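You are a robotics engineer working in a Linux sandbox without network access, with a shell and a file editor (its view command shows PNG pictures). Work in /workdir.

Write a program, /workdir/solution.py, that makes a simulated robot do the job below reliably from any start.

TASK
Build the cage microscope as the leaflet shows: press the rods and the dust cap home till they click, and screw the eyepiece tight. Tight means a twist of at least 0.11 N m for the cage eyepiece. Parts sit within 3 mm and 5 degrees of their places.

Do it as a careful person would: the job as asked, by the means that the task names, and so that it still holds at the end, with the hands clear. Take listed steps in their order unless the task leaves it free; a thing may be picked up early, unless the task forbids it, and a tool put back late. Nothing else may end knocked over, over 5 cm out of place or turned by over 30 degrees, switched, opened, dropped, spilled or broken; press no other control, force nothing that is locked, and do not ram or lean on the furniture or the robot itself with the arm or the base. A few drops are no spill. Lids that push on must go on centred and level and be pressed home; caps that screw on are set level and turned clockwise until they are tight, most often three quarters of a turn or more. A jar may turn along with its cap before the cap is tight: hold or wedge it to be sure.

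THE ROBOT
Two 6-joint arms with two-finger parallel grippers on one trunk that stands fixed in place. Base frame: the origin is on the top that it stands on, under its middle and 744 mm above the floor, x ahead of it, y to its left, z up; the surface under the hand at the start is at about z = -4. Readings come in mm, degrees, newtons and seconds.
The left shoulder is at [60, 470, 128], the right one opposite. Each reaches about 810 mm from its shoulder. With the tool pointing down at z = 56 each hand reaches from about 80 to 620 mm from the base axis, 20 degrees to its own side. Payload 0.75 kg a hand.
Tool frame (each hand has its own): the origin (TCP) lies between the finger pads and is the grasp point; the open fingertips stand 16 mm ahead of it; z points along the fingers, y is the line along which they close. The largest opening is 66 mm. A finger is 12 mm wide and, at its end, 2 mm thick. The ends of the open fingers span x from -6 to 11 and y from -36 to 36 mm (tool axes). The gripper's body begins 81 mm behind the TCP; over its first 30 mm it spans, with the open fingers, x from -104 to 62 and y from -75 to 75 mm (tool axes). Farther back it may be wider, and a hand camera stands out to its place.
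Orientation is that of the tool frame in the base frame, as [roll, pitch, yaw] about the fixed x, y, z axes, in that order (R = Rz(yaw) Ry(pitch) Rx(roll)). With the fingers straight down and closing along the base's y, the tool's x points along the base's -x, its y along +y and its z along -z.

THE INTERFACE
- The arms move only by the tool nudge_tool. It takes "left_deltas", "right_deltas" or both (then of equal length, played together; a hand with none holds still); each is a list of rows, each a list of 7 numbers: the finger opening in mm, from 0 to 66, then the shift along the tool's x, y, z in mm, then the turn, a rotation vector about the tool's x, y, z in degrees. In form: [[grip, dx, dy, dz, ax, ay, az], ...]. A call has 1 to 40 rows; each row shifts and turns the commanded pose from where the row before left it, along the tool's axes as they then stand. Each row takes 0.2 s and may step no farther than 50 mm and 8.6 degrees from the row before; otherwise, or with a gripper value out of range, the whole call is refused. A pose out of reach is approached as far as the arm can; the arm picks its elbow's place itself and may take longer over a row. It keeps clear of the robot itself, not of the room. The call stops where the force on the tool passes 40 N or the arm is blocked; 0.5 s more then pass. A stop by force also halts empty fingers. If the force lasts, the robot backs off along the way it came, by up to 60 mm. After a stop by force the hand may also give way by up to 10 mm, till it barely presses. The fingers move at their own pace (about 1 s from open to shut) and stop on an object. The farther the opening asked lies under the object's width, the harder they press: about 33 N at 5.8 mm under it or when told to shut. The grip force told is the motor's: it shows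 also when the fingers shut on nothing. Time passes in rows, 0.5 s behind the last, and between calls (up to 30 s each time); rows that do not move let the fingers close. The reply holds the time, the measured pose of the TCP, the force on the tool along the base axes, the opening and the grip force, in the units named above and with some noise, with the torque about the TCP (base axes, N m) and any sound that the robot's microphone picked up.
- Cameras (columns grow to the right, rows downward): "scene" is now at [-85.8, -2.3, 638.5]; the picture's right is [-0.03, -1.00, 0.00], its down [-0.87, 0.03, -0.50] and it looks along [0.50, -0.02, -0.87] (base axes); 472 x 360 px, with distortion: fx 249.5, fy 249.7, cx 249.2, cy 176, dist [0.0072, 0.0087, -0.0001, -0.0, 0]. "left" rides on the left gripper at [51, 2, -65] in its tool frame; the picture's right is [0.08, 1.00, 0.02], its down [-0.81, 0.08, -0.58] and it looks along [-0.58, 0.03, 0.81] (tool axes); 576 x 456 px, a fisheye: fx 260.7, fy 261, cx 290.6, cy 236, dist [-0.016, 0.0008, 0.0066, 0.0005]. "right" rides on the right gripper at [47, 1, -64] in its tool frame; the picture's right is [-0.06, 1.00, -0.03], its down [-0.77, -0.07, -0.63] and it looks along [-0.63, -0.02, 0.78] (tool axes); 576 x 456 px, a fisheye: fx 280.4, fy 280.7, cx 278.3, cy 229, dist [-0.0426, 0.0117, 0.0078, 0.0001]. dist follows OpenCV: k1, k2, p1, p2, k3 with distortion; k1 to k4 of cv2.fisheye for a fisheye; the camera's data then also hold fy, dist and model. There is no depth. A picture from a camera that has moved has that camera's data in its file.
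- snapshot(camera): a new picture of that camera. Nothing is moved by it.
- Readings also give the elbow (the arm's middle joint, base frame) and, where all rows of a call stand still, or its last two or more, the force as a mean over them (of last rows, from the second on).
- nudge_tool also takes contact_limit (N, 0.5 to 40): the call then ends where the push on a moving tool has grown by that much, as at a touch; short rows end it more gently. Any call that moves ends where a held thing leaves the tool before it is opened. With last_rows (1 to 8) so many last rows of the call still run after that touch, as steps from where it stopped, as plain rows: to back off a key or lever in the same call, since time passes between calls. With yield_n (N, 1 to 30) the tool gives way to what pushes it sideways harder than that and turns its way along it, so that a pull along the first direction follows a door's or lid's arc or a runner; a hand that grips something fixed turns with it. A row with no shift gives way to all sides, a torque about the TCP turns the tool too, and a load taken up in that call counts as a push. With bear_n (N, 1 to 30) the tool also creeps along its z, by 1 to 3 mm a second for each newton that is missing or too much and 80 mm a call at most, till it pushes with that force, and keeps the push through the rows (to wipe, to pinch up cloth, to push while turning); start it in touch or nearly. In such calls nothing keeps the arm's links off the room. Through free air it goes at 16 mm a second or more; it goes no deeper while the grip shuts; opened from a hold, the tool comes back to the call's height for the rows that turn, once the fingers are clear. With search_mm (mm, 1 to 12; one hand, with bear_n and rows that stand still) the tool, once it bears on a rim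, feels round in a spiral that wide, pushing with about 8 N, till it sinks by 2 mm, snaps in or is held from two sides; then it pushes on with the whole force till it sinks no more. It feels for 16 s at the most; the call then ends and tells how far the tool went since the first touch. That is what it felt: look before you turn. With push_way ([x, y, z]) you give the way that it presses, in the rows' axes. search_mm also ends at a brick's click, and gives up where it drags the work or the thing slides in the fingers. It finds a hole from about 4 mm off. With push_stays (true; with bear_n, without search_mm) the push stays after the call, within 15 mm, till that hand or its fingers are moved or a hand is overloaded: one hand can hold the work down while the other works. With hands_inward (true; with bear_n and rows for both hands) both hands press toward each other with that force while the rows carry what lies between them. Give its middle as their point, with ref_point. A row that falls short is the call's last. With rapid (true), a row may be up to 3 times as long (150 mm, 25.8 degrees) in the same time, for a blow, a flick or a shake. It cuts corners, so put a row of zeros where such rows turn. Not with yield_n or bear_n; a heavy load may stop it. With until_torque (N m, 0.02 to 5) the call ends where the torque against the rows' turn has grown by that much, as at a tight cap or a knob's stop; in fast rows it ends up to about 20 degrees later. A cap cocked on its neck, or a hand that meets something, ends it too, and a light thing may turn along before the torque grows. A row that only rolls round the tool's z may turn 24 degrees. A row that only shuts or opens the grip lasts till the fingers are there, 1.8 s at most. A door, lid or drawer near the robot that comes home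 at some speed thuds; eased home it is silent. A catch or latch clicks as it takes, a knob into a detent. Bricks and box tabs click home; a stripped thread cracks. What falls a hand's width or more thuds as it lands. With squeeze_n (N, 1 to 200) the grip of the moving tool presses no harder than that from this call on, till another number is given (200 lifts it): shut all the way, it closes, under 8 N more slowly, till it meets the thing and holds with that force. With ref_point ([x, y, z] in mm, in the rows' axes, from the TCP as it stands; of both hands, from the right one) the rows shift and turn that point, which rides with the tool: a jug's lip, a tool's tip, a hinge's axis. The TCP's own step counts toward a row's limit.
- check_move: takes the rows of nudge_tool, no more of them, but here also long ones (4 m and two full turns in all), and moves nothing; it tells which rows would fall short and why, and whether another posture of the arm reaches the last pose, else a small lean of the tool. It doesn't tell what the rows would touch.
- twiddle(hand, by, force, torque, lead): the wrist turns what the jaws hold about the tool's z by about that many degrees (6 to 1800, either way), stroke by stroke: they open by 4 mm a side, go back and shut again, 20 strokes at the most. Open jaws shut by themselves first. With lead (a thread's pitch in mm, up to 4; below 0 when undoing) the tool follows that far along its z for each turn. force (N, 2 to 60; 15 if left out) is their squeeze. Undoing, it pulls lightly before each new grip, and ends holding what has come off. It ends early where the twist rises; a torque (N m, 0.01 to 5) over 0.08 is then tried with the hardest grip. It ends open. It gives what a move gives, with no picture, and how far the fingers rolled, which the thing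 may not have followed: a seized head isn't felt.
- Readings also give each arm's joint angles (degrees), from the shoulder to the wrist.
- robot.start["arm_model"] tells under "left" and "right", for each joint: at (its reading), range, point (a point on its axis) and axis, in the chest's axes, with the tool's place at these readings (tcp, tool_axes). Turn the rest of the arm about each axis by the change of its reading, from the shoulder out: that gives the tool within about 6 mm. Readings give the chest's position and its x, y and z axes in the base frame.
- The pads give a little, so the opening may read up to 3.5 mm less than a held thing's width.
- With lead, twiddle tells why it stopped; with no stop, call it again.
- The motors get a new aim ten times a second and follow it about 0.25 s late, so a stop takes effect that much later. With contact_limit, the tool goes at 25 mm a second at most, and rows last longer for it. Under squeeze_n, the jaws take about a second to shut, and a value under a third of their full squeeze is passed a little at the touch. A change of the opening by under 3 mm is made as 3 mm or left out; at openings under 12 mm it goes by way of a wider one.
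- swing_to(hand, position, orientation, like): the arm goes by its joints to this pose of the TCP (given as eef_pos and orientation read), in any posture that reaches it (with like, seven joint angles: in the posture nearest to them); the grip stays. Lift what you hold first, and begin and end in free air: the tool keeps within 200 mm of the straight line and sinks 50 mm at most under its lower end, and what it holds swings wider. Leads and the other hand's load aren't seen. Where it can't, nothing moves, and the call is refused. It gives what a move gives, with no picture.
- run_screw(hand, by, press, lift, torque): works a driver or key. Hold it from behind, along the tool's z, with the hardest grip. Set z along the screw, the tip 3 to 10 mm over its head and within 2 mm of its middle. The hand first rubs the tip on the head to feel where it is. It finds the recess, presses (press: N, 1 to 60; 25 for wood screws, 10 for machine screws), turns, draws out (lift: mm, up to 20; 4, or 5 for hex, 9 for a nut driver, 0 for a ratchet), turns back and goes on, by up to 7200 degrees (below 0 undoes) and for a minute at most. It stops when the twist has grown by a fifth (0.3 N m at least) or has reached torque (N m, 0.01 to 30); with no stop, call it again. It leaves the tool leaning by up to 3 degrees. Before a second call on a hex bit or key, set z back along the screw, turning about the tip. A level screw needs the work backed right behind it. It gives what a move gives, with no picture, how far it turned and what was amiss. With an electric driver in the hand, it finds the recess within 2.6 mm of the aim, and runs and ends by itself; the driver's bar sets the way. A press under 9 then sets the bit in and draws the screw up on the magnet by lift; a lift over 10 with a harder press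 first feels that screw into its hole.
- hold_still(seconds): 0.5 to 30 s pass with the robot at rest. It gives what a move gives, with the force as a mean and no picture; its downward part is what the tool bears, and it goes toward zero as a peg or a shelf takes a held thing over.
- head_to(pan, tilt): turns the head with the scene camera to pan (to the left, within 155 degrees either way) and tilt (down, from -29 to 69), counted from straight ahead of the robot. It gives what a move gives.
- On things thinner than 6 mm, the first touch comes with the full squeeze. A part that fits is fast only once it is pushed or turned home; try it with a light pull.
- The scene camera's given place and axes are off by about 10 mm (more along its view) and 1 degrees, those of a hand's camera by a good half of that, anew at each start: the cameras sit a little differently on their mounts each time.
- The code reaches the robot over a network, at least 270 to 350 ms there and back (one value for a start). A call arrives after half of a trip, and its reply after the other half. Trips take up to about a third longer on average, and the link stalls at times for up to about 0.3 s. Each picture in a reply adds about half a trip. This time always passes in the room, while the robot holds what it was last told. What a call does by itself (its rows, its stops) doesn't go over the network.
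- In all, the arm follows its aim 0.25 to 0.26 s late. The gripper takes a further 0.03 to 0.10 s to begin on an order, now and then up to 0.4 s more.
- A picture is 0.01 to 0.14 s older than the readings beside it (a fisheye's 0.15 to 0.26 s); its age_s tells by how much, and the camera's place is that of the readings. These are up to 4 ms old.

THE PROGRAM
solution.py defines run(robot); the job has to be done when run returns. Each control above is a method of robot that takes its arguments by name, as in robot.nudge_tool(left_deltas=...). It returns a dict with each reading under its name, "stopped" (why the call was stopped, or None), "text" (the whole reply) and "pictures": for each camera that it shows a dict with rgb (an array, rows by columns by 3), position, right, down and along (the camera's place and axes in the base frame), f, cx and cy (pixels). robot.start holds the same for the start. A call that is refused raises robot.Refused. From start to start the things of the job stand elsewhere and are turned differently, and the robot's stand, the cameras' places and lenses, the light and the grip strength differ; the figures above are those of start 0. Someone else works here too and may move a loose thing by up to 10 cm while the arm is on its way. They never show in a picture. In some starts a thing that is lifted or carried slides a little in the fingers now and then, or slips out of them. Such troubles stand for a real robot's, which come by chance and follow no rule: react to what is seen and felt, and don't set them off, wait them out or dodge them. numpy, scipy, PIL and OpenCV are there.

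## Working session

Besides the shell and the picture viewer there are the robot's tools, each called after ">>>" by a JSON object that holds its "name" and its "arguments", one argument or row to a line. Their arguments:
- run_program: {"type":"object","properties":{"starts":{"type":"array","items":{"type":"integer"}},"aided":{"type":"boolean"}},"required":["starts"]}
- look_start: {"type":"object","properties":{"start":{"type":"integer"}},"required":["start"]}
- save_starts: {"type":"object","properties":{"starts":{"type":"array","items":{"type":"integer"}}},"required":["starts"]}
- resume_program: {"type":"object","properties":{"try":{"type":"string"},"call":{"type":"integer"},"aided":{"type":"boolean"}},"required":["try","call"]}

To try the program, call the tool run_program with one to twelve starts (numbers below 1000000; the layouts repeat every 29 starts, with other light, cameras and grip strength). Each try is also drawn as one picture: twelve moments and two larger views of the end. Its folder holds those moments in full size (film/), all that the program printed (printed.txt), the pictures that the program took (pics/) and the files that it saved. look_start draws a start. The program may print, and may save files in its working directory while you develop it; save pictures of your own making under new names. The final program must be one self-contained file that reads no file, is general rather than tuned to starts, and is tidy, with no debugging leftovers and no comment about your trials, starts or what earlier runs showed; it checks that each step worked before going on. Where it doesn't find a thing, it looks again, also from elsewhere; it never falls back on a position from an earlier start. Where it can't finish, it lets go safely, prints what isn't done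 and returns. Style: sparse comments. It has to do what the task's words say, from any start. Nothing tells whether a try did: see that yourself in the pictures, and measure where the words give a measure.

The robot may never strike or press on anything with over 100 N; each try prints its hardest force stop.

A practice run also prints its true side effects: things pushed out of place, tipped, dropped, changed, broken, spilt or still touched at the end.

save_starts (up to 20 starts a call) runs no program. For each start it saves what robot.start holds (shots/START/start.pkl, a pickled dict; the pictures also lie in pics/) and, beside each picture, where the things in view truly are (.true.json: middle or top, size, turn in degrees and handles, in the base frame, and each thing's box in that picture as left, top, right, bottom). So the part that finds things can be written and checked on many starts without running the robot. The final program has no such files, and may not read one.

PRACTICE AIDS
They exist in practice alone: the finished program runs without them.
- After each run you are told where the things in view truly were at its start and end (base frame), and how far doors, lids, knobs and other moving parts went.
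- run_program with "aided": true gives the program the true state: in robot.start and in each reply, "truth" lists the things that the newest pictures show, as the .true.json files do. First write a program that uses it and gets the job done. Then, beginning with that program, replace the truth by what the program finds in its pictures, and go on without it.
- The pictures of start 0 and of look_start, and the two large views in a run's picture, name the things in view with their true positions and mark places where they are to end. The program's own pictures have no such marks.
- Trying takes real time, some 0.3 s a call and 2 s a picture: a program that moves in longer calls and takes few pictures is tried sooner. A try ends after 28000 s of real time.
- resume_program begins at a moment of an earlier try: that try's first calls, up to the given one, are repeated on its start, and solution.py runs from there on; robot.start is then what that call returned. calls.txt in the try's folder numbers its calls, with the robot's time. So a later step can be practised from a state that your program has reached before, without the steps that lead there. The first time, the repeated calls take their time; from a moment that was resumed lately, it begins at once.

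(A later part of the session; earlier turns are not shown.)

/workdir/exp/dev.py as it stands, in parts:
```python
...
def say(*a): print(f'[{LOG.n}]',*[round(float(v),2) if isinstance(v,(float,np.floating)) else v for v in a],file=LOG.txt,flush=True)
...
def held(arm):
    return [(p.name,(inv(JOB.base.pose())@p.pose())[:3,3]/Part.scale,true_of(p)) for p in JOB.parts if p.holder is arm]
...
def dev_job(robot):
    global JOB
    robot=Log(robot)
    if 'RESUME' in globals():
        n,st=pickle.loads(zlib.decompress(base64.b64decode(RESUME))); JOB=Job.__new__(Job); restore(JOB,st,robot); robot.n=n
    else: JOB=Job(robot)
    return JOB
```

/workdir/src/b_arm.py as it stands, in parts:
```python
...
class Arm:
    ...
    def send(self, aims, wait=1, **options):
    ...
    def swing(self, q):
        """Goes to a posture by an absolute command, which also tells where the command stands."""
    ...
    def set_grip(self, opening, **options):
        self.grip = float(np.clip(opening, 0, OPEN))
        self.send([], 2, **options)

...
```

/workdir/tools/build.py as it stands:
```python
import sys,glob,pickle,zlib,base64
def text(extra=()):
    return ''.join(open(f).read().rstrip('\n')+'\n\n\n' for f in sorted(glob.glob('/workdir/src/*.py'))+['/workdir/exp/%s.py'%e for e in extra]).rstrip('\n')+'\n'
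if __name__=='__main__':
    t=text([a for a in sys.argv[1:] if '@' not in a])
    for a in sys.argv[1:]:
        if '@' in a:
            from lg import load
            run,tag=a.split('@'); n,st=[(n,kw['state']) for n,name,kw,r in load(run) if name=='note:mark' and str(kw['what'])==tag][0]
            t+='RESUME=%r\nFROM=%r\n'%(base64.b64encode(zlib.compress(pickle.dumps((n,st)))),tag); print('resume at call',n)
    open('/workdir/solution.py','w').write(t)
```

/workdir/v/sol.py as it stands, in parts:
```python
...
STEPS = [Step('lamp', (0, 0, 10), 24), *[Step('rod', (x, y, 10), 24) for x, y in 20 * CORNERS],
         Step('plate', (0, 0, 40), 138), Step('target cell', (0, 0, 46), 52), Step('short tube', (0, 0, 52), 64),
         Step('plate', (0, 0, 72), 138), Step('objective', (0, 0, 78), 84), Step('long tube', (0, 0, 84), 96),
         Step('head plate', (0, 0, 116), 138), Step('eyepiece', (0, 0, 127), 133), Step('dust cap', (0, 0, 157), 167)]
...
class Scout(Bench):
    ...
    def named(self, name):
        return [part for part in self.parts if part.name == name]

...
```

```bash
cd /workdir; cut -c1-700 runs/021_start3/dev.txt
```

```text
[649] fit eyepiece held 0.79 [-0.51  0.53 -1.5 ] [-0.03 -0.26  0.01]
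[649] fit eyepiece held 0.8 [-0.51  0.55 -1.52] [-0.02 -0.28  0.01]
[649] fit base  0.79 [-0.42  0.7   0.14] [0.14 0.09 0.11]
[654] hover [-0.07 -0.09 -0.1 ] [-0.04 -0.14  0.07] 5
[655]   sink eyepiece [ -0.1    0.21 130.68] ([269.0, -130.0, 153.0], 109.0, 0) [0.3 2.2 7.9]
[656]   glide eyepiece [  0.37  -0.14 130.41] ([269.0, -130.0, 153.0], 109.0, 0) [ 1.9  1.3 12. ]
[656] [([269.0, -130.0, 9.0], 89.0, 0, [-3.0, 22.0]), ([269.0, -130.0, 153.0], 109.0, 0, [132.0, 174.0])]
[657] ('eyepiece', array([  0.51,  -0.16, 130.36]), ([269.0, -130.0, 153.0], 109.0, 0)) [ 1.7  2.  12.1]
[658] ('eyepiece', array([  0.32,  -0.01, 130.4 ]), ([269.0, -130.0, 153.0], 109.0, 0)) [ 0.1 -0.4 12.8]
[658] ==== mark in real 24
[659]    ! twiddle {'fingers rolled': 236.0, 'strokes': 5}
[659] time_s: 1360.9
left_eef_pos: [328.5, 468.8, 268.9]
left_orientation: [179.5, -1.2, 177.9]
left_contact_force: [0.6, 0.7, -1.1]
left_mean force: [0.92, 0.19, -0.57]
left_wrist_torque: [-0.04, -0.04, 0.02]
left_opening: 65.5
left_gripper_force: 0.1
left_joint angles: [0.7, -15.9, 0.0, 99.1, -0.6, 98.1, -1.6]
left_elbow: [34.9, 470.0, 433.1]
right_eef_pos: [280.6, -143.8, 154.6]
right_orientation: [-179.6, 4.4, 60.8]
right_contact_force: [3.1, 0.4, 3.3]
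right_mean force: [1.69, 0.34, 2.81]
right_wrist_torque: [-0.04, 0.06, -0.02]
right_opening: 65.5
right_gripper_force: 0.1
right_joint angles: [56.0, 10.8, 0.0, 90.3, 0.0, 83.2, 175.1]
right_elbow: [124.1, -375.0, 412.1]
chest position: [-0.0, 0.1, 128.0]
chest axes: [[1.0, 0.0, 0.0], [0.0, 1.0, 0.0], [0.0, 0.0, 1.0]]
head pan, tilt: [-21.7, 62.8]
fingers rolled: 236.0
strokes: 5
[659] [([269.0, -130.0, 9.0], 89.0, 0, [-3.0, 22.0]), ([269.0, -130.0, 153.0], -126.0, 0, [132.0, 173.0])] [ 55.92  10.73  90.38   0.02  83.31 175.13]
[660]    ! twiddle {'fingers rolled': 3.0, 'strokes': 3}
[660] time_s: 1426.8
left_eef_pos: [328.5, 468.8, 269.0]
left_orientation: [179.5, -1.2, 177.9]
left_contact_force: [0.5, -0.5, -0.3]
left_mean force: [0.76, 0.16, -0.55]
left_wrist_torque: [-0.03, -0.07, -0.03]
left_opening: 65.5
left_gripper_force: 0.1
left_joint angles: [0.7, -15.9, 0.0, 99.1, -0.6, 98.1, -1.6]
left_elbow: [34.9, 470.0, 433.1]
right_eef_pos: [280.0, -142.8, 155.4]
right_orientation: [-179.0, 5.5, 60.4]
right_contact_force: [1.3, 0.4, 2.5]
right_mean force: [0.47, -0.14, 2.4]
right_wrist_torque: [-0.05, 0.0, 0.04]
right_opening: 65.9
right_gripper_force: 0.1
right_joint angles: [55.8, 11.6, 0.0, 89.1, 0.5, 84.8, 175.4]
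right_elbow: [126.9, -371.9, 410.0]
chest position: [-0.0, 0.1, 128.0]
chest axes: [[1.0, 0.0, 0.0], [0.0, 1.0, 0.0], [0.0, 0.0, 1.0]]
head pan, tilt: [-21.7, 62.8]
fingers rolled: 3.0
strokes: 3
[660] [([269.0, -130.0, 9.0], 89.0, 0, [-3.0, 22.0]), ([269.0, -130.0, 153.0], -130.0, 0, [132.0, 173.0])] [ 55.8   11.55  89.15   0.56  84.86 175.37]
```

```bash
cd /workdir && cat > exp/e10.py <<'E'
def tr(name='cage eyepiece'):
    return [(t['centre'],t['yaw'],t['foot_top_z']) for t in LOG.last.get('truth',[]) if t['name'] in(name,'cage base')]
def run(robot):
    job=dev_job(robot); robot=job.robot
    try:
        step=STEPS[12]; part=job.named('eyepiece')[0]; arm=part.holder
        arm.swing(arm.q); y0=tr()[0][1]
        def roll(a,**k): arm.send([arm.aim+[0,0,0,0,0,a]],**k)
        for stroke in range(6):
            arm.set_grip(38); roll(-150-arm.q[5]); arm.set_grip(0); say('regrip',*held(arm))
            for i in range(10):
                roll(30,wait=0); say(round(arm.q[5]),round(arm.aim[5]-arm.q[5],2),arm.reply['right_wrist_torque'],arm.force,tr())
                if abs(tr()[0][1]-y0)>10: return
    except Exception: say(traceback.format_exc())
E
python3 tools/build.py dev e10 21@in
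```

```text
resume at call 658
```

>>> {"name": "resume_program", "arguments": {
  "try": "021_start3",
  "call": 658,
  "aided": true
}}

```text
start 3: the program ran to its end; ended at 1412 s after 62 calls; force stops 0; side effects: wj eyepiece is still touched; picture: runs/022_start3/film.png
truly, at the start (base frame, mm): cage base middle [269.0, -130.0, 9.0], turned 89.0 degrees; lamp puck middle [173.0, -29.0, 12.0], turned -124.0 degrees; cage plate middle [374.0, -23.0, 3.0], turned -94.0 degrees; target cell middle [437.0, 172.0, 6.0], turned -100.0 degrees; short spacer tube middle [357.0, -232.0, 7.0], turned 175.0 degrees; cage plate middle [194.0, -258.0, 3.0], turned -100.0 degrees; objective cell middle [127.0, -183.0, 6.0], turned -92.0 degrees; long spacer tube middle [462.0, -119.0, 13.0], turned 57.0 degrees; head plate middle [224.0, -349.0, 6.0], turned 12.0 degrees; cage rod middle [266.0, 128.0, 67.0], turned -107.0 degrees; cage rod middle [306.0, 105.0, 68.0], turned -122.0 degrees; cage rod middle [347.0, 79.0, 68.0], turned -96.0 degrees; cage rod middle [385.0, 55.0, 68.0], turned -122.0 degrees; cage eyepiece middle [402.0, -140.0, 12.0], turned -163.0 degrees; dust cap middle [180.0, 106.0, 4.0], turned -174.0 degrees; rod stand middle [326.0, 90.0, 11.0], turned -122.0 degrees
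truly, at the end (base frame, mm): cage base middle [264.0, -124.0, 10.0], turned 84.0 degrees; cage plate middle [264.0, -123.0, 78.0], turned -6.0 degrees; cage plate middle [264.0, -124.0, 45.0], turned -96.0 degrees; long spacer tube middle [264.0, -123.0, 101.0], turned -144.0 degrees; head plate middle [265.0, -123.0, 129.0], turned -7.0 degrees; cage rod middle [283.0, -146.0, 74.0], turned -36.0 degrees; cage rod middle [246.0, -100.0, 74.0], turned -140.0 degrees; cage rod middle [241.0, -142.0, 74.0], turned -37.0 degrees; cage eyepiece middle [267.0, -120.0, 152.0], turned -77.0 degrees; dust cap middle [180.0, 106.0, 4.0], turned -174.0 degrees; steering mirror middle [283.0, 398.0, 43.0], turned -92.0 degrees; expander lens middle [340.0, 396.0, 43.0], turned -92.0 degrees; cube platform middle [400.0, 393.0, 31.0], turned -92.0 degrees; phase plate holder middle [221.0, 400.0, 30.0], turned -92.0 degrees; post stand middle [311.0, 397.0, 10.0], turned -92.0 degrees; rod stand middle [326.0, 90.0, 11.0], turned -122.0 degrees
```

```bash
cd /workdir; cut -c1-170 runs/022_start3/dev.txt | sed 's/\.0\b//g; s/, /,/g'
```

```text
[662] regrip ('eyepiece',array([ -0.93,  1.11,130.78]),([269,-131,153],109,1))
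[663] -121 0.82 [-0.1,0.1,0.06] [1.5 2.6 1.5] [([269,-130,9],89,[-3,22]),([269,-131,153],80,[132,174])]
[664] -91 0.64 [-0.03,0.02,0.07] [-0.2  0.7  0.2] [([269,-130,9],89,[-3,22]),([270,-130,153],50,[132,174])]
[665] -60 0.4 [-0.05,0.04,0.13] [2.2 4.3 0.4] [([269,-130,9],89,[-3,22]),([270,-130,153],19,[132,174])]
[666] -30 0.41 [0,0.07,0.1] [-0.3  0.7  0.1] [([269,-130,9],89,[-3,22]),([270,-130,153],-11,[132,174])]
[667] -1 0.71 [0,-0.01,0.14] [ 0.   0.1 -0.3] [([269,-130,9],89,[-3,22]),([270,-130,153],-40,[132,174])]
[668] 29 0.65 [-0.1,0.07,0.12] [1.7 3.9 0.3] [([269,-130,9],89,[-3,22]),([270,-130,153],-70,[132,174])]
[669] 59 0.66 [-0.1,0.09,0.09] [0.4 2.9 0.7] [([269,-130,9],89,[-3,22]),([270,-130,153],-100,[132,174])]
[670] 89 0.63 [-0.05,0.09,0.09] [ 1.1  1.2 -0.4] [([269,-130,9],89,[-3,22]),([269,-131,153],-130,[132,174])]
[671] 119 0.73 [-0.09,0.1,0.1] [ 1.6  2.9 -0.3] [([269,-130,9],89,[-3,22]),([269,-130,153],-160,[132,174])]
[672] 149 0.65 [0.17,-0.04,0.1] [-0.5  1.7 -0.5] [([269,-130,9],89,[-3,22]),([269,-131,153],170,[132,174])]
[675] regrip ('eyepiece',array([ -0.96,  1.35,130.  ]),([269,-131,152],170,0))
[676] -120 0.65 [0.02,-0.03,0.06] [ 1.8  3.  -0.1] [([269,-130,9],89,[-3,22]),([270,-131,152],141,[131,173])]
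[677] -90 0.54 [-0.02,0.04,0.1] [-0.6 -0.2  0.4] [([269,-130,9],89,[-3,22]),([270,-131,152],111,[131,173])]
[678] -60 0.82 [0.04,-0.07,0.07] [-0.6  0.6 -1.6] [([269,-130,9],89,[-3,22]),([270,-131,152],81,[131,174])]
[679] -30 0.53 [0.03,-0.01,0.12] [0.3 1.  0.3] [([269,-130,9],89,[-3,22]),([270,-131,152],51,[131,174])]
[680] 0 0.62 [0.05,-0.05,0.12] [ 1.2 -0.2  0.6] [([269,-130,9],89,[-3,22]),([269,-131,152],21,[131,174])]
[681] 30 0.67 [0.07,-0.03,0.08] [0.7 0.7 0.4] [([269,-130,9],89,[-3,22]),([269,-131,152],-9,[131,174])]
[682] 60 0.62 [-0.07,0.1,0.14] [-0.1  0.8 -0.5] [([269,-130,9],89,[-3,22]),([269,-131,152],-39,[131,174])]
[683] 90 0.64 [-0.08,0.05,0.12] [1.3 0.8 0.1] [([269,-130,9],89,[-3,22]),([269,-131,152],-69,[131,174])]
[684] 120 0.7 [-0.04,0.06,0.1] [-0.6  0.1  0.4] [([269,-130,9],89,[-3,22]),([269,-130,152],-99,[131,173])]
[685] 150 0.81 [-0.07,0.09,0.06] [ 0.6  0.2 -0.6] [([269,-130,9],89,[-3,22]),([269,-130,152],-129,[131,173])]
[688] regrip ('eyepiece',array([ -0.72,  1.21,130.21]),([270,-130,151],-128,0))
[689] -120 0.66 [0,-0.02,0.11] [ 0.3  0.1 -0.1] [([269,-130,9],89,[-3,22]),([270,-130,151],-158,[130,172])]
[690] -91 1.06 [-0.01,-0.05,0.07] [-0.5 -0.2 -0.3] [([269,-130,9],89,[-3,22]),([270,-130,151],173,[130,173])]
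[691] -61 0.86 [-0.02,-0.05,0.12] [-1.2 -0.7 -0.3] [([269,-130,9],89,[-3,22]),([270,-131,151],143,[130,173])]
[692] -30 0.68 [0,0.02,0.11] [-1.   1.2 -1. ] [([269,-130,9],89,[-3,22]),([270,-131,151],112,[130,173])]
[693] -1 0.78 [-0.01,0.03,0.08] [ 0.  -0.1  0.4] [([269,-130,9],89,[-3,22]),([270,-131,151],83,[130,173])]
[694] 30 0.75 [-0.06,0.04,0.1] [-0.9  0.5  1. ] [([269,-130,9],89,[-3,22]),([269,-131,151],52,[130,173])]
[695] 60 0.62 [-0.02,0.02,0.1] [-0.4 -1.6  0.2] [([269,-130,9],89,[-3,22]),([269,-131,151],22,[130,173])]
[696] 90 0.59 [-0.06,0.08,0.14] [0.9 1.2 0.5] [([269,-130,9],89,[-3,22]),([269,-131,151],-8,[130,173])]
[697] 119 0.83 [-0.11,0.07,0.07] [ 1.6  3.4 -0.3] [([269,-130,9],89,[-3,22]),([269,-130,151],-37,[130,173])]
[698] 149 0.9 [0.01,0.04,0.07] [ 0.8  2.9 -0.4] [([269,-130,9],89,[-3,22]),([269,-130,151],-67,[131,172])]
[701] regrip ('eyepiece',array([ -2.2 ,  2.34,130.25]),([270,-131,151],-66,1))
[702] -120 0.71 [-0.05,0.02,0.12] [0.  1.4 0.2] [([269,-130,9],89,[-3,22]),([270,-131,151],-95,[130,172])]
[703] -91 0.86 [-0.04,0.06,0.06] [0.5 1.3 0.6] [([269,-130,9],89,[-3,22]),([270,-131,151],-125,[130,172])]
[704] -60 0.65 [-0.07,0.06,0.07] [1.3 2.9 0.4] [([269,-130,9],89,[-3,22]),([270,-131,151],-155,[129,172])]
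[705] -31 1.01 [0.21,-0.07,0.11] [-1.2 -1.5  0.1] [([269,-130,9],89,[-3,22]),([269,-131,151],175,[130,172])]
[706] -1 0.74 [-0.05,0.08,0.08] [1.9 2.2 0.2] [([269,-130,9],89,[-3,22]),([269,-131,151],145,[130,172])]
[707] 29 0.85 [0.01,0.07,0.09] [1.7 3.8 0. ] [([269,-130,9],89,[-3,22]),([269,-131,151],115,[129,172])]
[708] 59 0.75 [-0.07,-0.04,0.15] [ 1.3  1.4 -0.3] [([269,-130,9],89,[-3,22]),([269,-130,151],85,[130,172])]
[709] 90 0.61 [-0.02,0,0.12] [0.8 0.9 0.1] [([269,-130,9],89,[-3,22]),([269,-130,151],55,[130,172])]
[710] 119 0.74 [0.03,-0.02,0.11] [0.3 0.8 0.3] [([269,-130,9],89,[-3,22]),([270,-130,151],25,[130,172])]
[711] 150 0.61 [-0.01,0,0.12] [ 0.4  0.2 -0.1] [([269,-130,9],89,[-3,22]),([270,-130,151],-5,[130,172])]
[714] regrip ('eyepiece',array([ -0.92,  0.23,130.11]),([270,-131,150],-5,1))
[715] -120 0.49 [-0.02,0,0.08] [1.4 0.1 2.1] [([269,-130,9],89,[-3,22]),([270,-130,150],-35,[129,171])]
[716] -91 1.03 [0.03,-0.06,0.29] [ 0.  -0.2 -0.2] [([269,-130,9],89,[-3,22]),([269,-131,150],-65,[129,171])]
[717] -61 1.25 [0.05,-0.08,0.42] [0.4 0.7 0.5] [([269,-130,9],89,[-3,22]),([269,-130,150],-73,[129,171])]
[718] -31 1.44 [-0.07,-0.05,0.39] [-2.  -7.   5.3] [([269,-130,9],89,[-3,22]),([270,-129,150],-71,[128,171])]
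[719] -1 0.86 [0.13,-0.07,0.21] [ -9.1 -10.1   6.9] [([268,-128,11],88,[-3,25]),([270,-123,152],-73,[129,175])]
[720]    ! nudge_tool {'stopped': 'stopped in row 3 (right hand): the held thing left the tool; the commanded pose is now the measured one','stopped in row 3 (right hand
[720] Traceback (most recent call last):
  File "solution.py",line 1283,in run
    roll(30,wait=0); say(round(arm.q[5]),round(arm.aim[5]-arm.q[5],2),arm.reply['right_wrist_torque'],arm.force,tr())
    ~~~~^^^^^^^^^^^
  File "solution.py",line 1279,in roll
    def roll(a,**k): arm.send([arm.aim+[0,0,0,0,0,a]],**k)
                     ~~~~~~~~^^^^^^^^^^^^^^^^^^^^^^^^^^^^^
  File "solution.py",line 163,in send
    raise Trouble(self.reply['stopped'])
<run_path>.Trouble: stopped in row 3 (right hand): the held thing left the tool; the commanded pose is now the measured one
```

```bash
cd /workdir; ls; wc -l src/*.py exp/*.py tools/*.py
```

```text
exp
pics
runs
shots
solution.py
src
start0
tools
v
    60 src/a_base.py
   163 src/b_arm.py
   172 src/c_parts.py
   255 src/d_vision.py
   101 src/e_survey.py
   146 src/f_plan.py
   282 src/g_job.py
    15 exp/cal0.py
    78 exp/dev.py
    32 exp/e1.py
    14 exp/e10.py
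    24 exp/e2.py
    34 exp/e3.py
    16 exp/e4.py
    17 exp/e5.py
    10 exp/e6.py
    17 exp/e7.py
    10 exp/e8.py
    37 exp/e9.py
    46 exp/lib0.py
    80 exp/vis0.py
    11 tools/build.py
    16 tools/f1.py
    11 tools/f10.py
    18 tools/f2.py
    21 tools/f3.py
    13 tools/f4.py
    46 tools/f5.py
    32 tools/f6.py
    21 tools/f7.py
    14 tools/f8.py
    16 tools/f9.py
     9 tools/g1.py
    11 tools/g10.py
     9 tools/g2.py
     9 tools/g3.py
    18 tools/g4.py
     6 tools/g5.py
    21 tools/g6.py
    24 tools/g7.py
    12 tools/g8.py
    13 tools/g9.py
    26 tools/j.py
     5 tools/j2.py
    21 tools/j3.py
     5 tools/j4.py
    14 tools/j5.py
    28 tools/lg.py
     8 tools/m.py
    56 tools/off.py
    13 tools/scale.py
     8 tools/sh.py
     4 tools/sub.py
    16 tools/survey.py
    18 tools/t1.py
    26 tools/t2.py
    13 tools/t3.py
    40 tools/t4.py
    24 tools/t5.py
    31 tools/t6.py
    24 tools/t7.py
    13 tools/t8.py
    16 tools/t9.py
  2369 total
```

```bash
cd /workdir; cat src/a_base.py src/b_arm.py src/c_parts.py
```

```text
"""Builds the cage microscope with two arms, guided by the hand cameras."""
import copy
import functools
import itertools
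from collections import namedtuple

import cv2
import numpy as np
from numpy.linalg import inv, norm
from scipy import ndimage
from scipy.spatial.transform import Rotation


class Trouble(Exception):
    """A step did not work out."""


# ---------------------------------------------------------------- geometry

def rot(x=0., y=0., z=0.):
    T = np.eye(4)
    T[:3, :3] = cv2.Rodrigues(np.radians([x, y, z]))[0]
    return T


def shift(x=0., y=0., z=0.):
    T = np.eye(4)
    T[:3, 3] = x, y, z
    return T


def motion(pivot, by):
    """A shift by the first three numbers and a turn by the last three, both in the pivot's frame."""
    return pivot @ shift(*by[:3]) @ rot(*by[3:]) @ inv(pivot)


def turn_of(T):
    return Rotation.from_matrix(T[:3, :3]).as_rotvec(degrees=True)


def apply(T, points):
    return np.asarray(points) @ T[:3, :3].T + T[:3, 3]


def between(A, B, t):
    T = A @ rot(*turn_of(inv(A) @ B) * t)
    T[:3, 3] = A[:3, 3] + t * (B[:3, 3] - A[:3, 3])
    return T


def heading(v):
    return np.degrees(np.arctan2(v[1], v[0]))


def wrap(angle, period=360):
    return (angle + period / 2) % period - period / 2


def grid(*axes):
    return np.stack(np.meshgrid(*axes, indexing='ij'), -1)
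# ---------------------------------------------------------------- arms

UPPER, FORE, HAND, CRANK = 305.93, 300., 199.75, 11.31
LOW = np.array([-170, -100, 7, -168, 14, -168])
HIGH = np.array([170, 67, 150, 168, 121, 168])
STIFFNESS = np.array([70, 119, 126, 42, 42, 17.])  # N mm per square degree
OPEN = 66.


def links(q):
    """Frames of elbow, wrist and tool, seen from the shoulder."""
    elbow = rot(z=q[0]) @ rot(y=q[1] + CRANK) @ shift(z=UPPER)
    wrist = elbow @ rot(y=q[2] - CRANK) @ shift(z=FORE)
    return elbow, wrist, wrist @ rot(z=q[3]) @ rot(y=q[4]) @ rot(z=q[5]) @ shift(z=HAND)


def joints(T):
    w = T[:3, 3] - HAND * T[:3, 2]
    bend = np.arccos(np.clip((w @ w - UPPER ** 2 - FORE ** 2) / (2 * UPPER * FORE), -1, 1))
    lift = np.arctan2(np.hypot(*w[:2]), w[2]) - np.arctan2(FORE * np.sin(bend), UPPER + FORE * np.cos(bend))
    M = (rot(z=heading(w)) @ rot(y=np.degrees(lift + bend))).T @ T
    wrist = np.arctan2(M[1, 2], M[0, 2]), np.arccos(np.clip(M[2, 2], -1, 1)), np.arctan2(M[2, 1], -M[2, 0])
    return np.degrees([0, lift, bend, *wrist]) + [heading(w), -CRANK, CRANK, 0, 0, 0]


def sag_and_friction(q):
    """Degrees by which the command has to lead each joint: against gravity, and to move it."""
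    upper, fore = np.sin(np.radians([q[1] + CRANK, q[1] + q[2]]))
    R = rot(y=q[1] + q[2]) @ rot(z=q[3])
    hand = np.cross((R @ rot(y=q[4]))[:3, 2], [0, 0, -1])
    elbow = fore + .2 * hand[1]
    shoulder = 1.3 * upper + elbow
    sag = -np.array([0, .64 * shoulder, .58 * elbow, .4 * hand @ R[:3, 2], .35 * hand @ R[:3, 1], 0])
    return sag, np.array([.31, .1 + .34 * max(shoulder, .6), .47, .12, .11, .23])


class Arm:
    """One arm. Poses are in the table's frame, corrected by the calibration in `errors`."""

    # shoulder place and tilt, joint offsets, camera place and turn
    SPREAD = np.array([4, 4, 6, .4, .4, 1.5, .6, .6, 2.5, 2, 2, 4, 4, 5, .5, .5, .5])

    def __init__(self, robot, side):
        self.robot, self.side = robot, side
        self.sign = 1 if side == 'left' else -1
        self.shoulder = np.array([60., 470 * self.sign, 128])
        self.errors = np.zeros(len(self.SPREAD))
        self.read(robot.start)
        self.aim, self.grip, self.other, self.heard = self.q.copy(), OPEN, None, ''
        data = robot.start['pictures'][side]
        camera = shift(*data['position'])
        camera[:3, :3] = Rotation.from_matrix(np.c_[data['right'], data['down'], data['along']]).as_matrix()
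        self.bracket = inv(shift(*self.shoulder) @ links(self.q)[2]) @ camera

    def read(self, reply):
        T = shift(*(reply[self.side + '_eef_pos'] - self.shoulder))
        T[:3, :3] = Rotation.from_euler('xyz', reply[self.side + '_orientation'], degrees=True).as_matrix()
        self.q, self.reply = joints(T), reply
        self.opening = reply[self.side + '_opening']
        self.force = np.array(reply.get(self.side + '_mean force', reply[self.side + '_contact_force']))

    def mount(self):
        return shift(*(self.shoulder + self.errors[:3] + [0, 0, 4])) @ rot(*self.errors[3:5])

    def pose(self, q=None):
        return self.mount() @ links((self.q if q is None else q) + self.errors[5:11])[2]

    def eye(self):
        return shift(*self.errors[11:14]) @ self.bracket @ rot(*self.errors[14:])

    def solve(self, T):
        return joints(inv(self.mount()) @ T) - self.errors[5:11]

    def reaches(self, T, margin=0):
        q = self.solve(T)
        return bool((q > LOW + margin).all() and (q < HIGH - margin).all())

    def jacobian(self, q, point):
        """Millimetres that a point of the tool moves for a degree of each joint."""
        here = apply(self.pose(q), point)
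        return np.array([apply(self.pose(q + .01 * e), point) - here for e in np.eye(6)]).T / .01

    def send(self, aims, wait=1, **options):
        rows, last = [], self.aim
        for aim in aims:
            step = inv(links(last)[2]) @ links(aim)[2]
            n = int(max(norm(step[:3, 3]) / 45, norm(turn_of(step)) / 8, abs(aim - last).max() / 12)) + 1
            way = [links(q)[2] for q in np.linspace(last, aim, n + 1)]
            steps = [inv(A) @ B for A, B in zip(way, way[1:])]
            rows += [[float(v) for v in (self.grip, *D[:3, 3], *turn_of(D))] for D in steps]
            last = aim
        rows += [[float(self.grip), 0, 0, 0, 0, 0, 0]] * wait
        self.aim = last.copy()
        for i in range(0, len(rows), 40):
            self.read(self.robot.nudge_tool(**{self.side + '_deltas': rows[i:i + 40]}, **options))
            self.heard += self.reply.get('heard', '')
            if self.reply['stopped']:
                for arm in (self, self.other):
                    arm.read(self.reply)
                    arm.aim = arm.q.copy()
                raise Trouble(self.reply['stopped'])

    def swing(self, q):
        """Goes to a posture by an absolute command, which also tells where the command stands."""
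        aim = q + sag_and_friction(q)[0]
        T = shift(*self.shoulder) @ links(aim)[2]
        angles = Rotation.from_matrix(T[:3, :3]).as_euler('xyz', degrees=True)
        like = np.insert(aim * [-self.sign, 1, 1, -self.sign, 1, -self.sign], 2, 0)
        self.read(self.robot.swing_to(hand=self.side, position=T[:3, 3].tolist(), orientation=angles.tolist(),
                                      like=like.tolist()))
        self.aim = aim

    def follow(self, way, wait=1, **options):
        aims, last = [], self.q
        for q in way:
            sag, friction = sag_and_friction(q)
            aims.append(q + sag + friction * np.clip((q - last) / .08, -1, 1))
            last = np.clip(last, q - .08, q + .08)
        self.send(aims, wait, **options)

    def line(self, T, step=12., start=None):
        A = self.pose() if start is None else start
        n = int(max(norm(T[:3, 3] - A[:3, 3]) / step, norm(turn_of(inv(A) @ T)) / 5)) + 1
        return [np.clip(self.solve(between(A, T, (i + 1) / n)), LOW - 3, HIGH + 2) for i in range(n)]

    def move(self, T, step=12., wait=1):
        self.follow(self.line(T, step), wait)

    def set_grip(self, opening, **options):
        self.grip = float(np.clip(opening, 0, OPEN))
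        self.send([], 2, **options)

    def snapshot(self):
        return Picture(self, self.robot.snapshot(camera=self.side)['pictures'][self.side])

    def glide(self, by):
        """Shifts the command without turning it, which the motors follow more evenly."""
        side = np.radians(np.cross([0, 0, 1], links(self.q)[1][:3, 3]))
        turn, lead = by @ side / (side @ side), self.aim[0] - self.q[0]
        wanted = turn + .3 * np.sign(turn) if abs(turn) * norm(side) > .3 else np.clip(lead, -.15, .15)
        by, T = by + side * (wanted - lead - turn), links(self.aim)[2]
        self.send([joints(shift(*by * t) @ T) for t in np.linspace(0, 1, int(norm(by) / 1.5) + 2)[1:]])

    def sink(self, point, goal, gain):
        self.glide((goal - apply(self.pose(), point)) * [gain, gain, 1])

    def hover(self, T, point, within, tries=6):
        """Lowers a point of the tool to its place, anew till the sticking joints leave it close enough."""
        goal, above = apply(T, point), np.array([0, 0, 7.])
        for attempt in range(tries):
            self.move(shift(z=16) @ T)
            self.swing(self.q)
            self.move(shift(*above) @ T, 3)
            above += .6 * np.clip(goal + [0, 0, 7] - apply(self.pose(), point), -3, 3)
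            self.sink(point, goal + [0, 0, 3], .8)
            self.sink(point, goal, .5)
            if norm((goal - apply(self.pose(), point))[:2]) < within + .1 * attempt:
                break

    def bear(self, force):
        """Adds to the downward push without pushing sideways."""
        lead = self.jacobian(self.q, PAD).T @ [0, 0, -force] / STIFFNESS
        self.send(np.linspace(self.aim, self.aim + lead, 4)[1:])
# ---------------------------------------------------------------- parts

def circle(x, y, radius, z, spacing):
    a = np.linspace(0, 2 * np.pi, int(max(8, 2 * np.pi * radius / spacing)), endpoint=False)
    return np.c_[x + radius * np.cos(a), y + radius * np.sin(a), z + 0 * a, -np.sin(a), np.cos(a), 0 * a]


def segment(a, b, spacing):
    way = np.subtract(b, a)
    n = int(norm(way) / spacing) + 1
    return np.c_[a + np.outer((np.arange(n) + .5) / n, way), np.tile(way / norm(way), (n, 1))]


class Shape:
    """Stacked solids (radius or half sides, bottom, top) with the rims of their bores (x, y, radius, z)."""

    def __init__(self, solids, bores=(), colour=None, face=-1):
        self.solids, self.bores, self.colour = solids, bores, colour
        self.outline, _, self.face = solids[face]
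        self.height = solids[-1][2]
        self.radius = max(norm(size) for size, _, _ in solids)
        self.width = 2 * max(np.min(size) for size, _, _ in solids)
        self.period = 0 if np.isscalar(self.outline) else 90 if np.ptp(self.outline) == 0 else 180

    def resting(self, tilt):
        """The pose in which it rests on the table: upright, on its side or upside down."""
        middle = Part.scale * self.height / 2
        return shift(z=Part.scale * self.width / 2 if tilt == 90 else middle) @ rot(y=tilt) @ shift(z=-middle)

    def edges(self, eye, spacing):
        """Points and directions of the edges and of the outline that is seen from `eye`."""
        lines = [circle(*bore, spacing) for bore in self.bores if bore[2] > .6 * spacing]
        for size, bottom, top in self.solids:
            levels = (bottom, top) if top - bottom > 2 else (top,)
            if np.isscalar(size):
                lines += [circle(0, 0, size, z, spacing) for z in levels]
                a = np.arctan2(eye[1], eye[0]) + np.arccos(size / max(size, norm(eye[:2]))) * np.array([-1, 1])
                corners = size * np.c_[np.cos(a), np.sin(a)]
            else:
                corners = CORNERS * size
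                lines += [segment([*corners[i - 1], z], [*corners[i], z], spacing) for i in range(4) for z in levels]
            lines += [segment([*c, bottom], [*c, top], spacing) for c in corners if len(levels) > 1]
        return np.vstack(lines)

    def hides(self, eye, points):
        way, hidden = eye - points + 1e-9, np.zeros(len(points), bool)
        for size, bottom, top in self.solids:
            half = np.broadcast_to(size, 2) - .05
            ends = (np.array([[*-half, bottom + .05], [*half, top - .05]])[:, None] - points) / way
            enter, leave = ends.min(0).max(1), ends.max(0).min(1)
            if np.isscalar(size):
                a, b = (way[:, :2] ** 2).sum(1), (way[:, :2] * points[:, :2]).sum(1)
                root = np.sqrt(np.maximum(b * b - a * ((points[:, :2] ** 2).sum(1) - half[0] ** 2), 0))
                enter, leave = np.maximum(enter, (-b - root) / a), np.minimum(leave, (-b + root) / a)
            hidden |= np.maximum(enter, 0) < np.minimum(leave, 1)
        return hidden

    def distance(self, points):
        gaps = []
        for size, bottom, top in self.solids:
            aside = norm(points[:, :2], axis=1, keepdims=True) if np.isscalar(size) else abs(points[:, :2])
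            out = np.c_[aside - size, np.maximum(bottom - points[:, 2], points[:, 2] - top)]
            gaps.append(norm(np.maximum(out, 0), axis=1) + np.minimum(out.max(1), 0))
        return np.min(gaps, 0)


def rod_holes(radius, z):
    return [(x, y, radius, z) for x, y in 20 * CORNERS]


# A top face's colour: ranges of the logarithms of brightness, red/green and blue/green, less the table's.
CORNERS = np.array([[1, 1], [-1, 1], [-1, -1], [1, -1]])
CELL = [(9.5, .4, 6), (12.5, 6, 17), (11.6, 17, 18)], [(0, 0, 8.9, 18)]
PALE, DARK = [(0, .9), (-.08, .09), (-.11, .09)], [(-2.5, -.18), (-.12, .14), (-.12, .14)]
SHAPES = {
    'base': Shape([((60, 60), 0, 24)], [(0, 0, 13.1, 24), *rod_holes(3.35, 24)], [(-.5, .5), (-.4, -.06), (.05, .3)]),
    'rod stand': Shape([((25, 87.5), 0, 28)], (), PALE),
    'lamp': Shape([(12.5, 0, 29.2)], [(0, 0, 9, 30)], [(-.3, .7), (-.08, .25), (-2, -.2)]),
    'plate': Shape([((27, 27), 0, 12)], [(0, 0, 10.1, 12), *rod_holes(3.5, 12)], DARK),
    'target cell': Shape(*CELL, PALE),
    'short tube': Shape([(18, 0, 20)], [(0, 0, 13.1, 0), (0, 0, 13.1, 20)], PALE),
    'objective': Shape(*CELL, [(-.8, .4), (.03, .3), (-.8, -.13)]),
    'long tube': Shape([(18, 0, 32)], [(0, 0, 13.1, 0), (0, 0, 13.1, 32)], [(-2, .2), (-2, -.25), (-1.2, -.12)]),
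    'head plate': Shape([((27, 27), 0, 12), (14.5, 12, 17)],
                        [(0, 0, 9.9, 0), (0, 0, 9.9, 17), *rod_holes(3.5, 0), *rod_holes(3.5, 12)],
                        [(-2, .3), (.6, 3), (-1.5, .8)], face=0),
    'eyepiece': Shape([(9.3, 0, 6), (15, 6, 29.8), (12, 29.8, 39.2)], [(0, 0, 7.2, 40)], DARK),
    'dust cap': Shape([(15.5, 0, 13), (14.6, 13, 14)], [(0, 0, 12.5, 0)], [(-.5, .5), (.2, .9), (-1.5, -.25)]),
    'rod': Shape([(3, 2, 126), (1.8, 126, 128)], (), PALE),
}
TILTS = {'base': [0], 'rod stand': [0], 'rod': [90], 'plate': [0, 90], 'short tube': [0, 90], 'long tube': [0, 90]}


class Part:
    """A thing with its pose on the table or, while it has a holder, in that arm's tool frame."""

    scale = 1.

    def __init__(self, name, local, holder=None):
        self.name, self.shape, self.local, self.holder = name, SHAPES[name], local, holder

    def pose(self, picture=None):
        return self.holder.pose(picture and picture.q) @ self.local if self.holder else self.local

    def place(self, T):
        self.local = inv(self.holder.pose()) @ T if self.holder else T

    def frame(self, picture=None):
        return self.pose(picture) * [self.scale, self.scale, self.scale, 1]

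    def at(self, z):
        return apply(self.frame(), [0, 0, z])

    def middle(self):
        return self.at(self.shape.height / 2)

    def tilt(self):
        return np.degrees(np.arccos(np.clip(self.pose()[2, 2], -1, 1)))

    def distance(self, points):
        return self.shape.distance(apply(inv(self.frame()), points)) * self.scale


# Sections of a finger: tool z, from x, to x, and its inner and outer face beyond half the opening.
FINGER = np.array([[14.5, -1.2, 9.4, -.15, -.15], [-26, -15.1, 17.5, 3.55, 17.5], [-40, -21, 23, 4.8, 24],
                   [-48, -24, 31, 5.5, 27], [-60, -28, 32, 6.5, 31], [-81, -22, 18, 8, 31]])
HOUSING = [((-32, 25), (-73, 73), (-114, -81)), ((-104, -50), (-24, 24), (-135, -97)),
           ((25, 60), (-14, 14), (-88, -62)), ((-35, 28), (-32, 32), (-230, -114))]
PAD = np.array([3.5, 0, 11])


def finger_pieces(opening):
    """Convex pieces of both fingers, each by the corners of two sections."""
    corners = np.array([[(x, opening / 2 + y, s[0]) for x in s[1:3] for y in s[3:]] for s in FINGER])
    return [np.vstack(corners[i:i + 2]) * [1, side, 1] for i in range(len(FINGER) - 1) for side in (1, -1)]


@functools.cache
def gripper(opening):
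    """Points on the gripper's surface."""
    points = [piece[:4] + [0, 0, 1] for piece in finger_pieces(opening)[:2]]
    for piece in finger_pieces(opening):
        spacing = 3 if piece[0, 2] > -45 else 8
        for section in np.linspace(piece[:4], piece[4:], int(np.ptp(piece[:, 2]) / spacing) + 2):
            points += [section] + [segment(section[i], section[i + 2], spacing)[:, :3] for i in (0, 1)]
    for box in HOUSING:
        block = grid(*[np.linspace(a, b, int((b - a) / 9) + 2) for a, b in box]).reshape(-1, 3)
        points.append(block[(block[:, :, None] == box).any((1, 2))])
    return np.vstack(points)


def tool_at(point, turn, lean):
    """The tool's pose with its pads at the point, the fingers leaning from straight down toward `turn`."""
    return shift(*point) @ rot(z=turn) @ rot(y=180 - lean) @ shift(*-PAD)


class Fingertips:
    """The outline of the open fingers' ends, as their own camera sees it."""

    height = 0

    def edges(self, eye, spacing):
        return np.vstack([segment(tip[a], tip[b], spacing) for tip in finger_pieces(OPEN)[:2]
                          for a, b in ((0, 2), (0, 4), (3, 7))])

    def hides(self, eye, points):
        return np.zeros(len(points), bool)


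SHAPES['fingertips'] = Fingertips()
```

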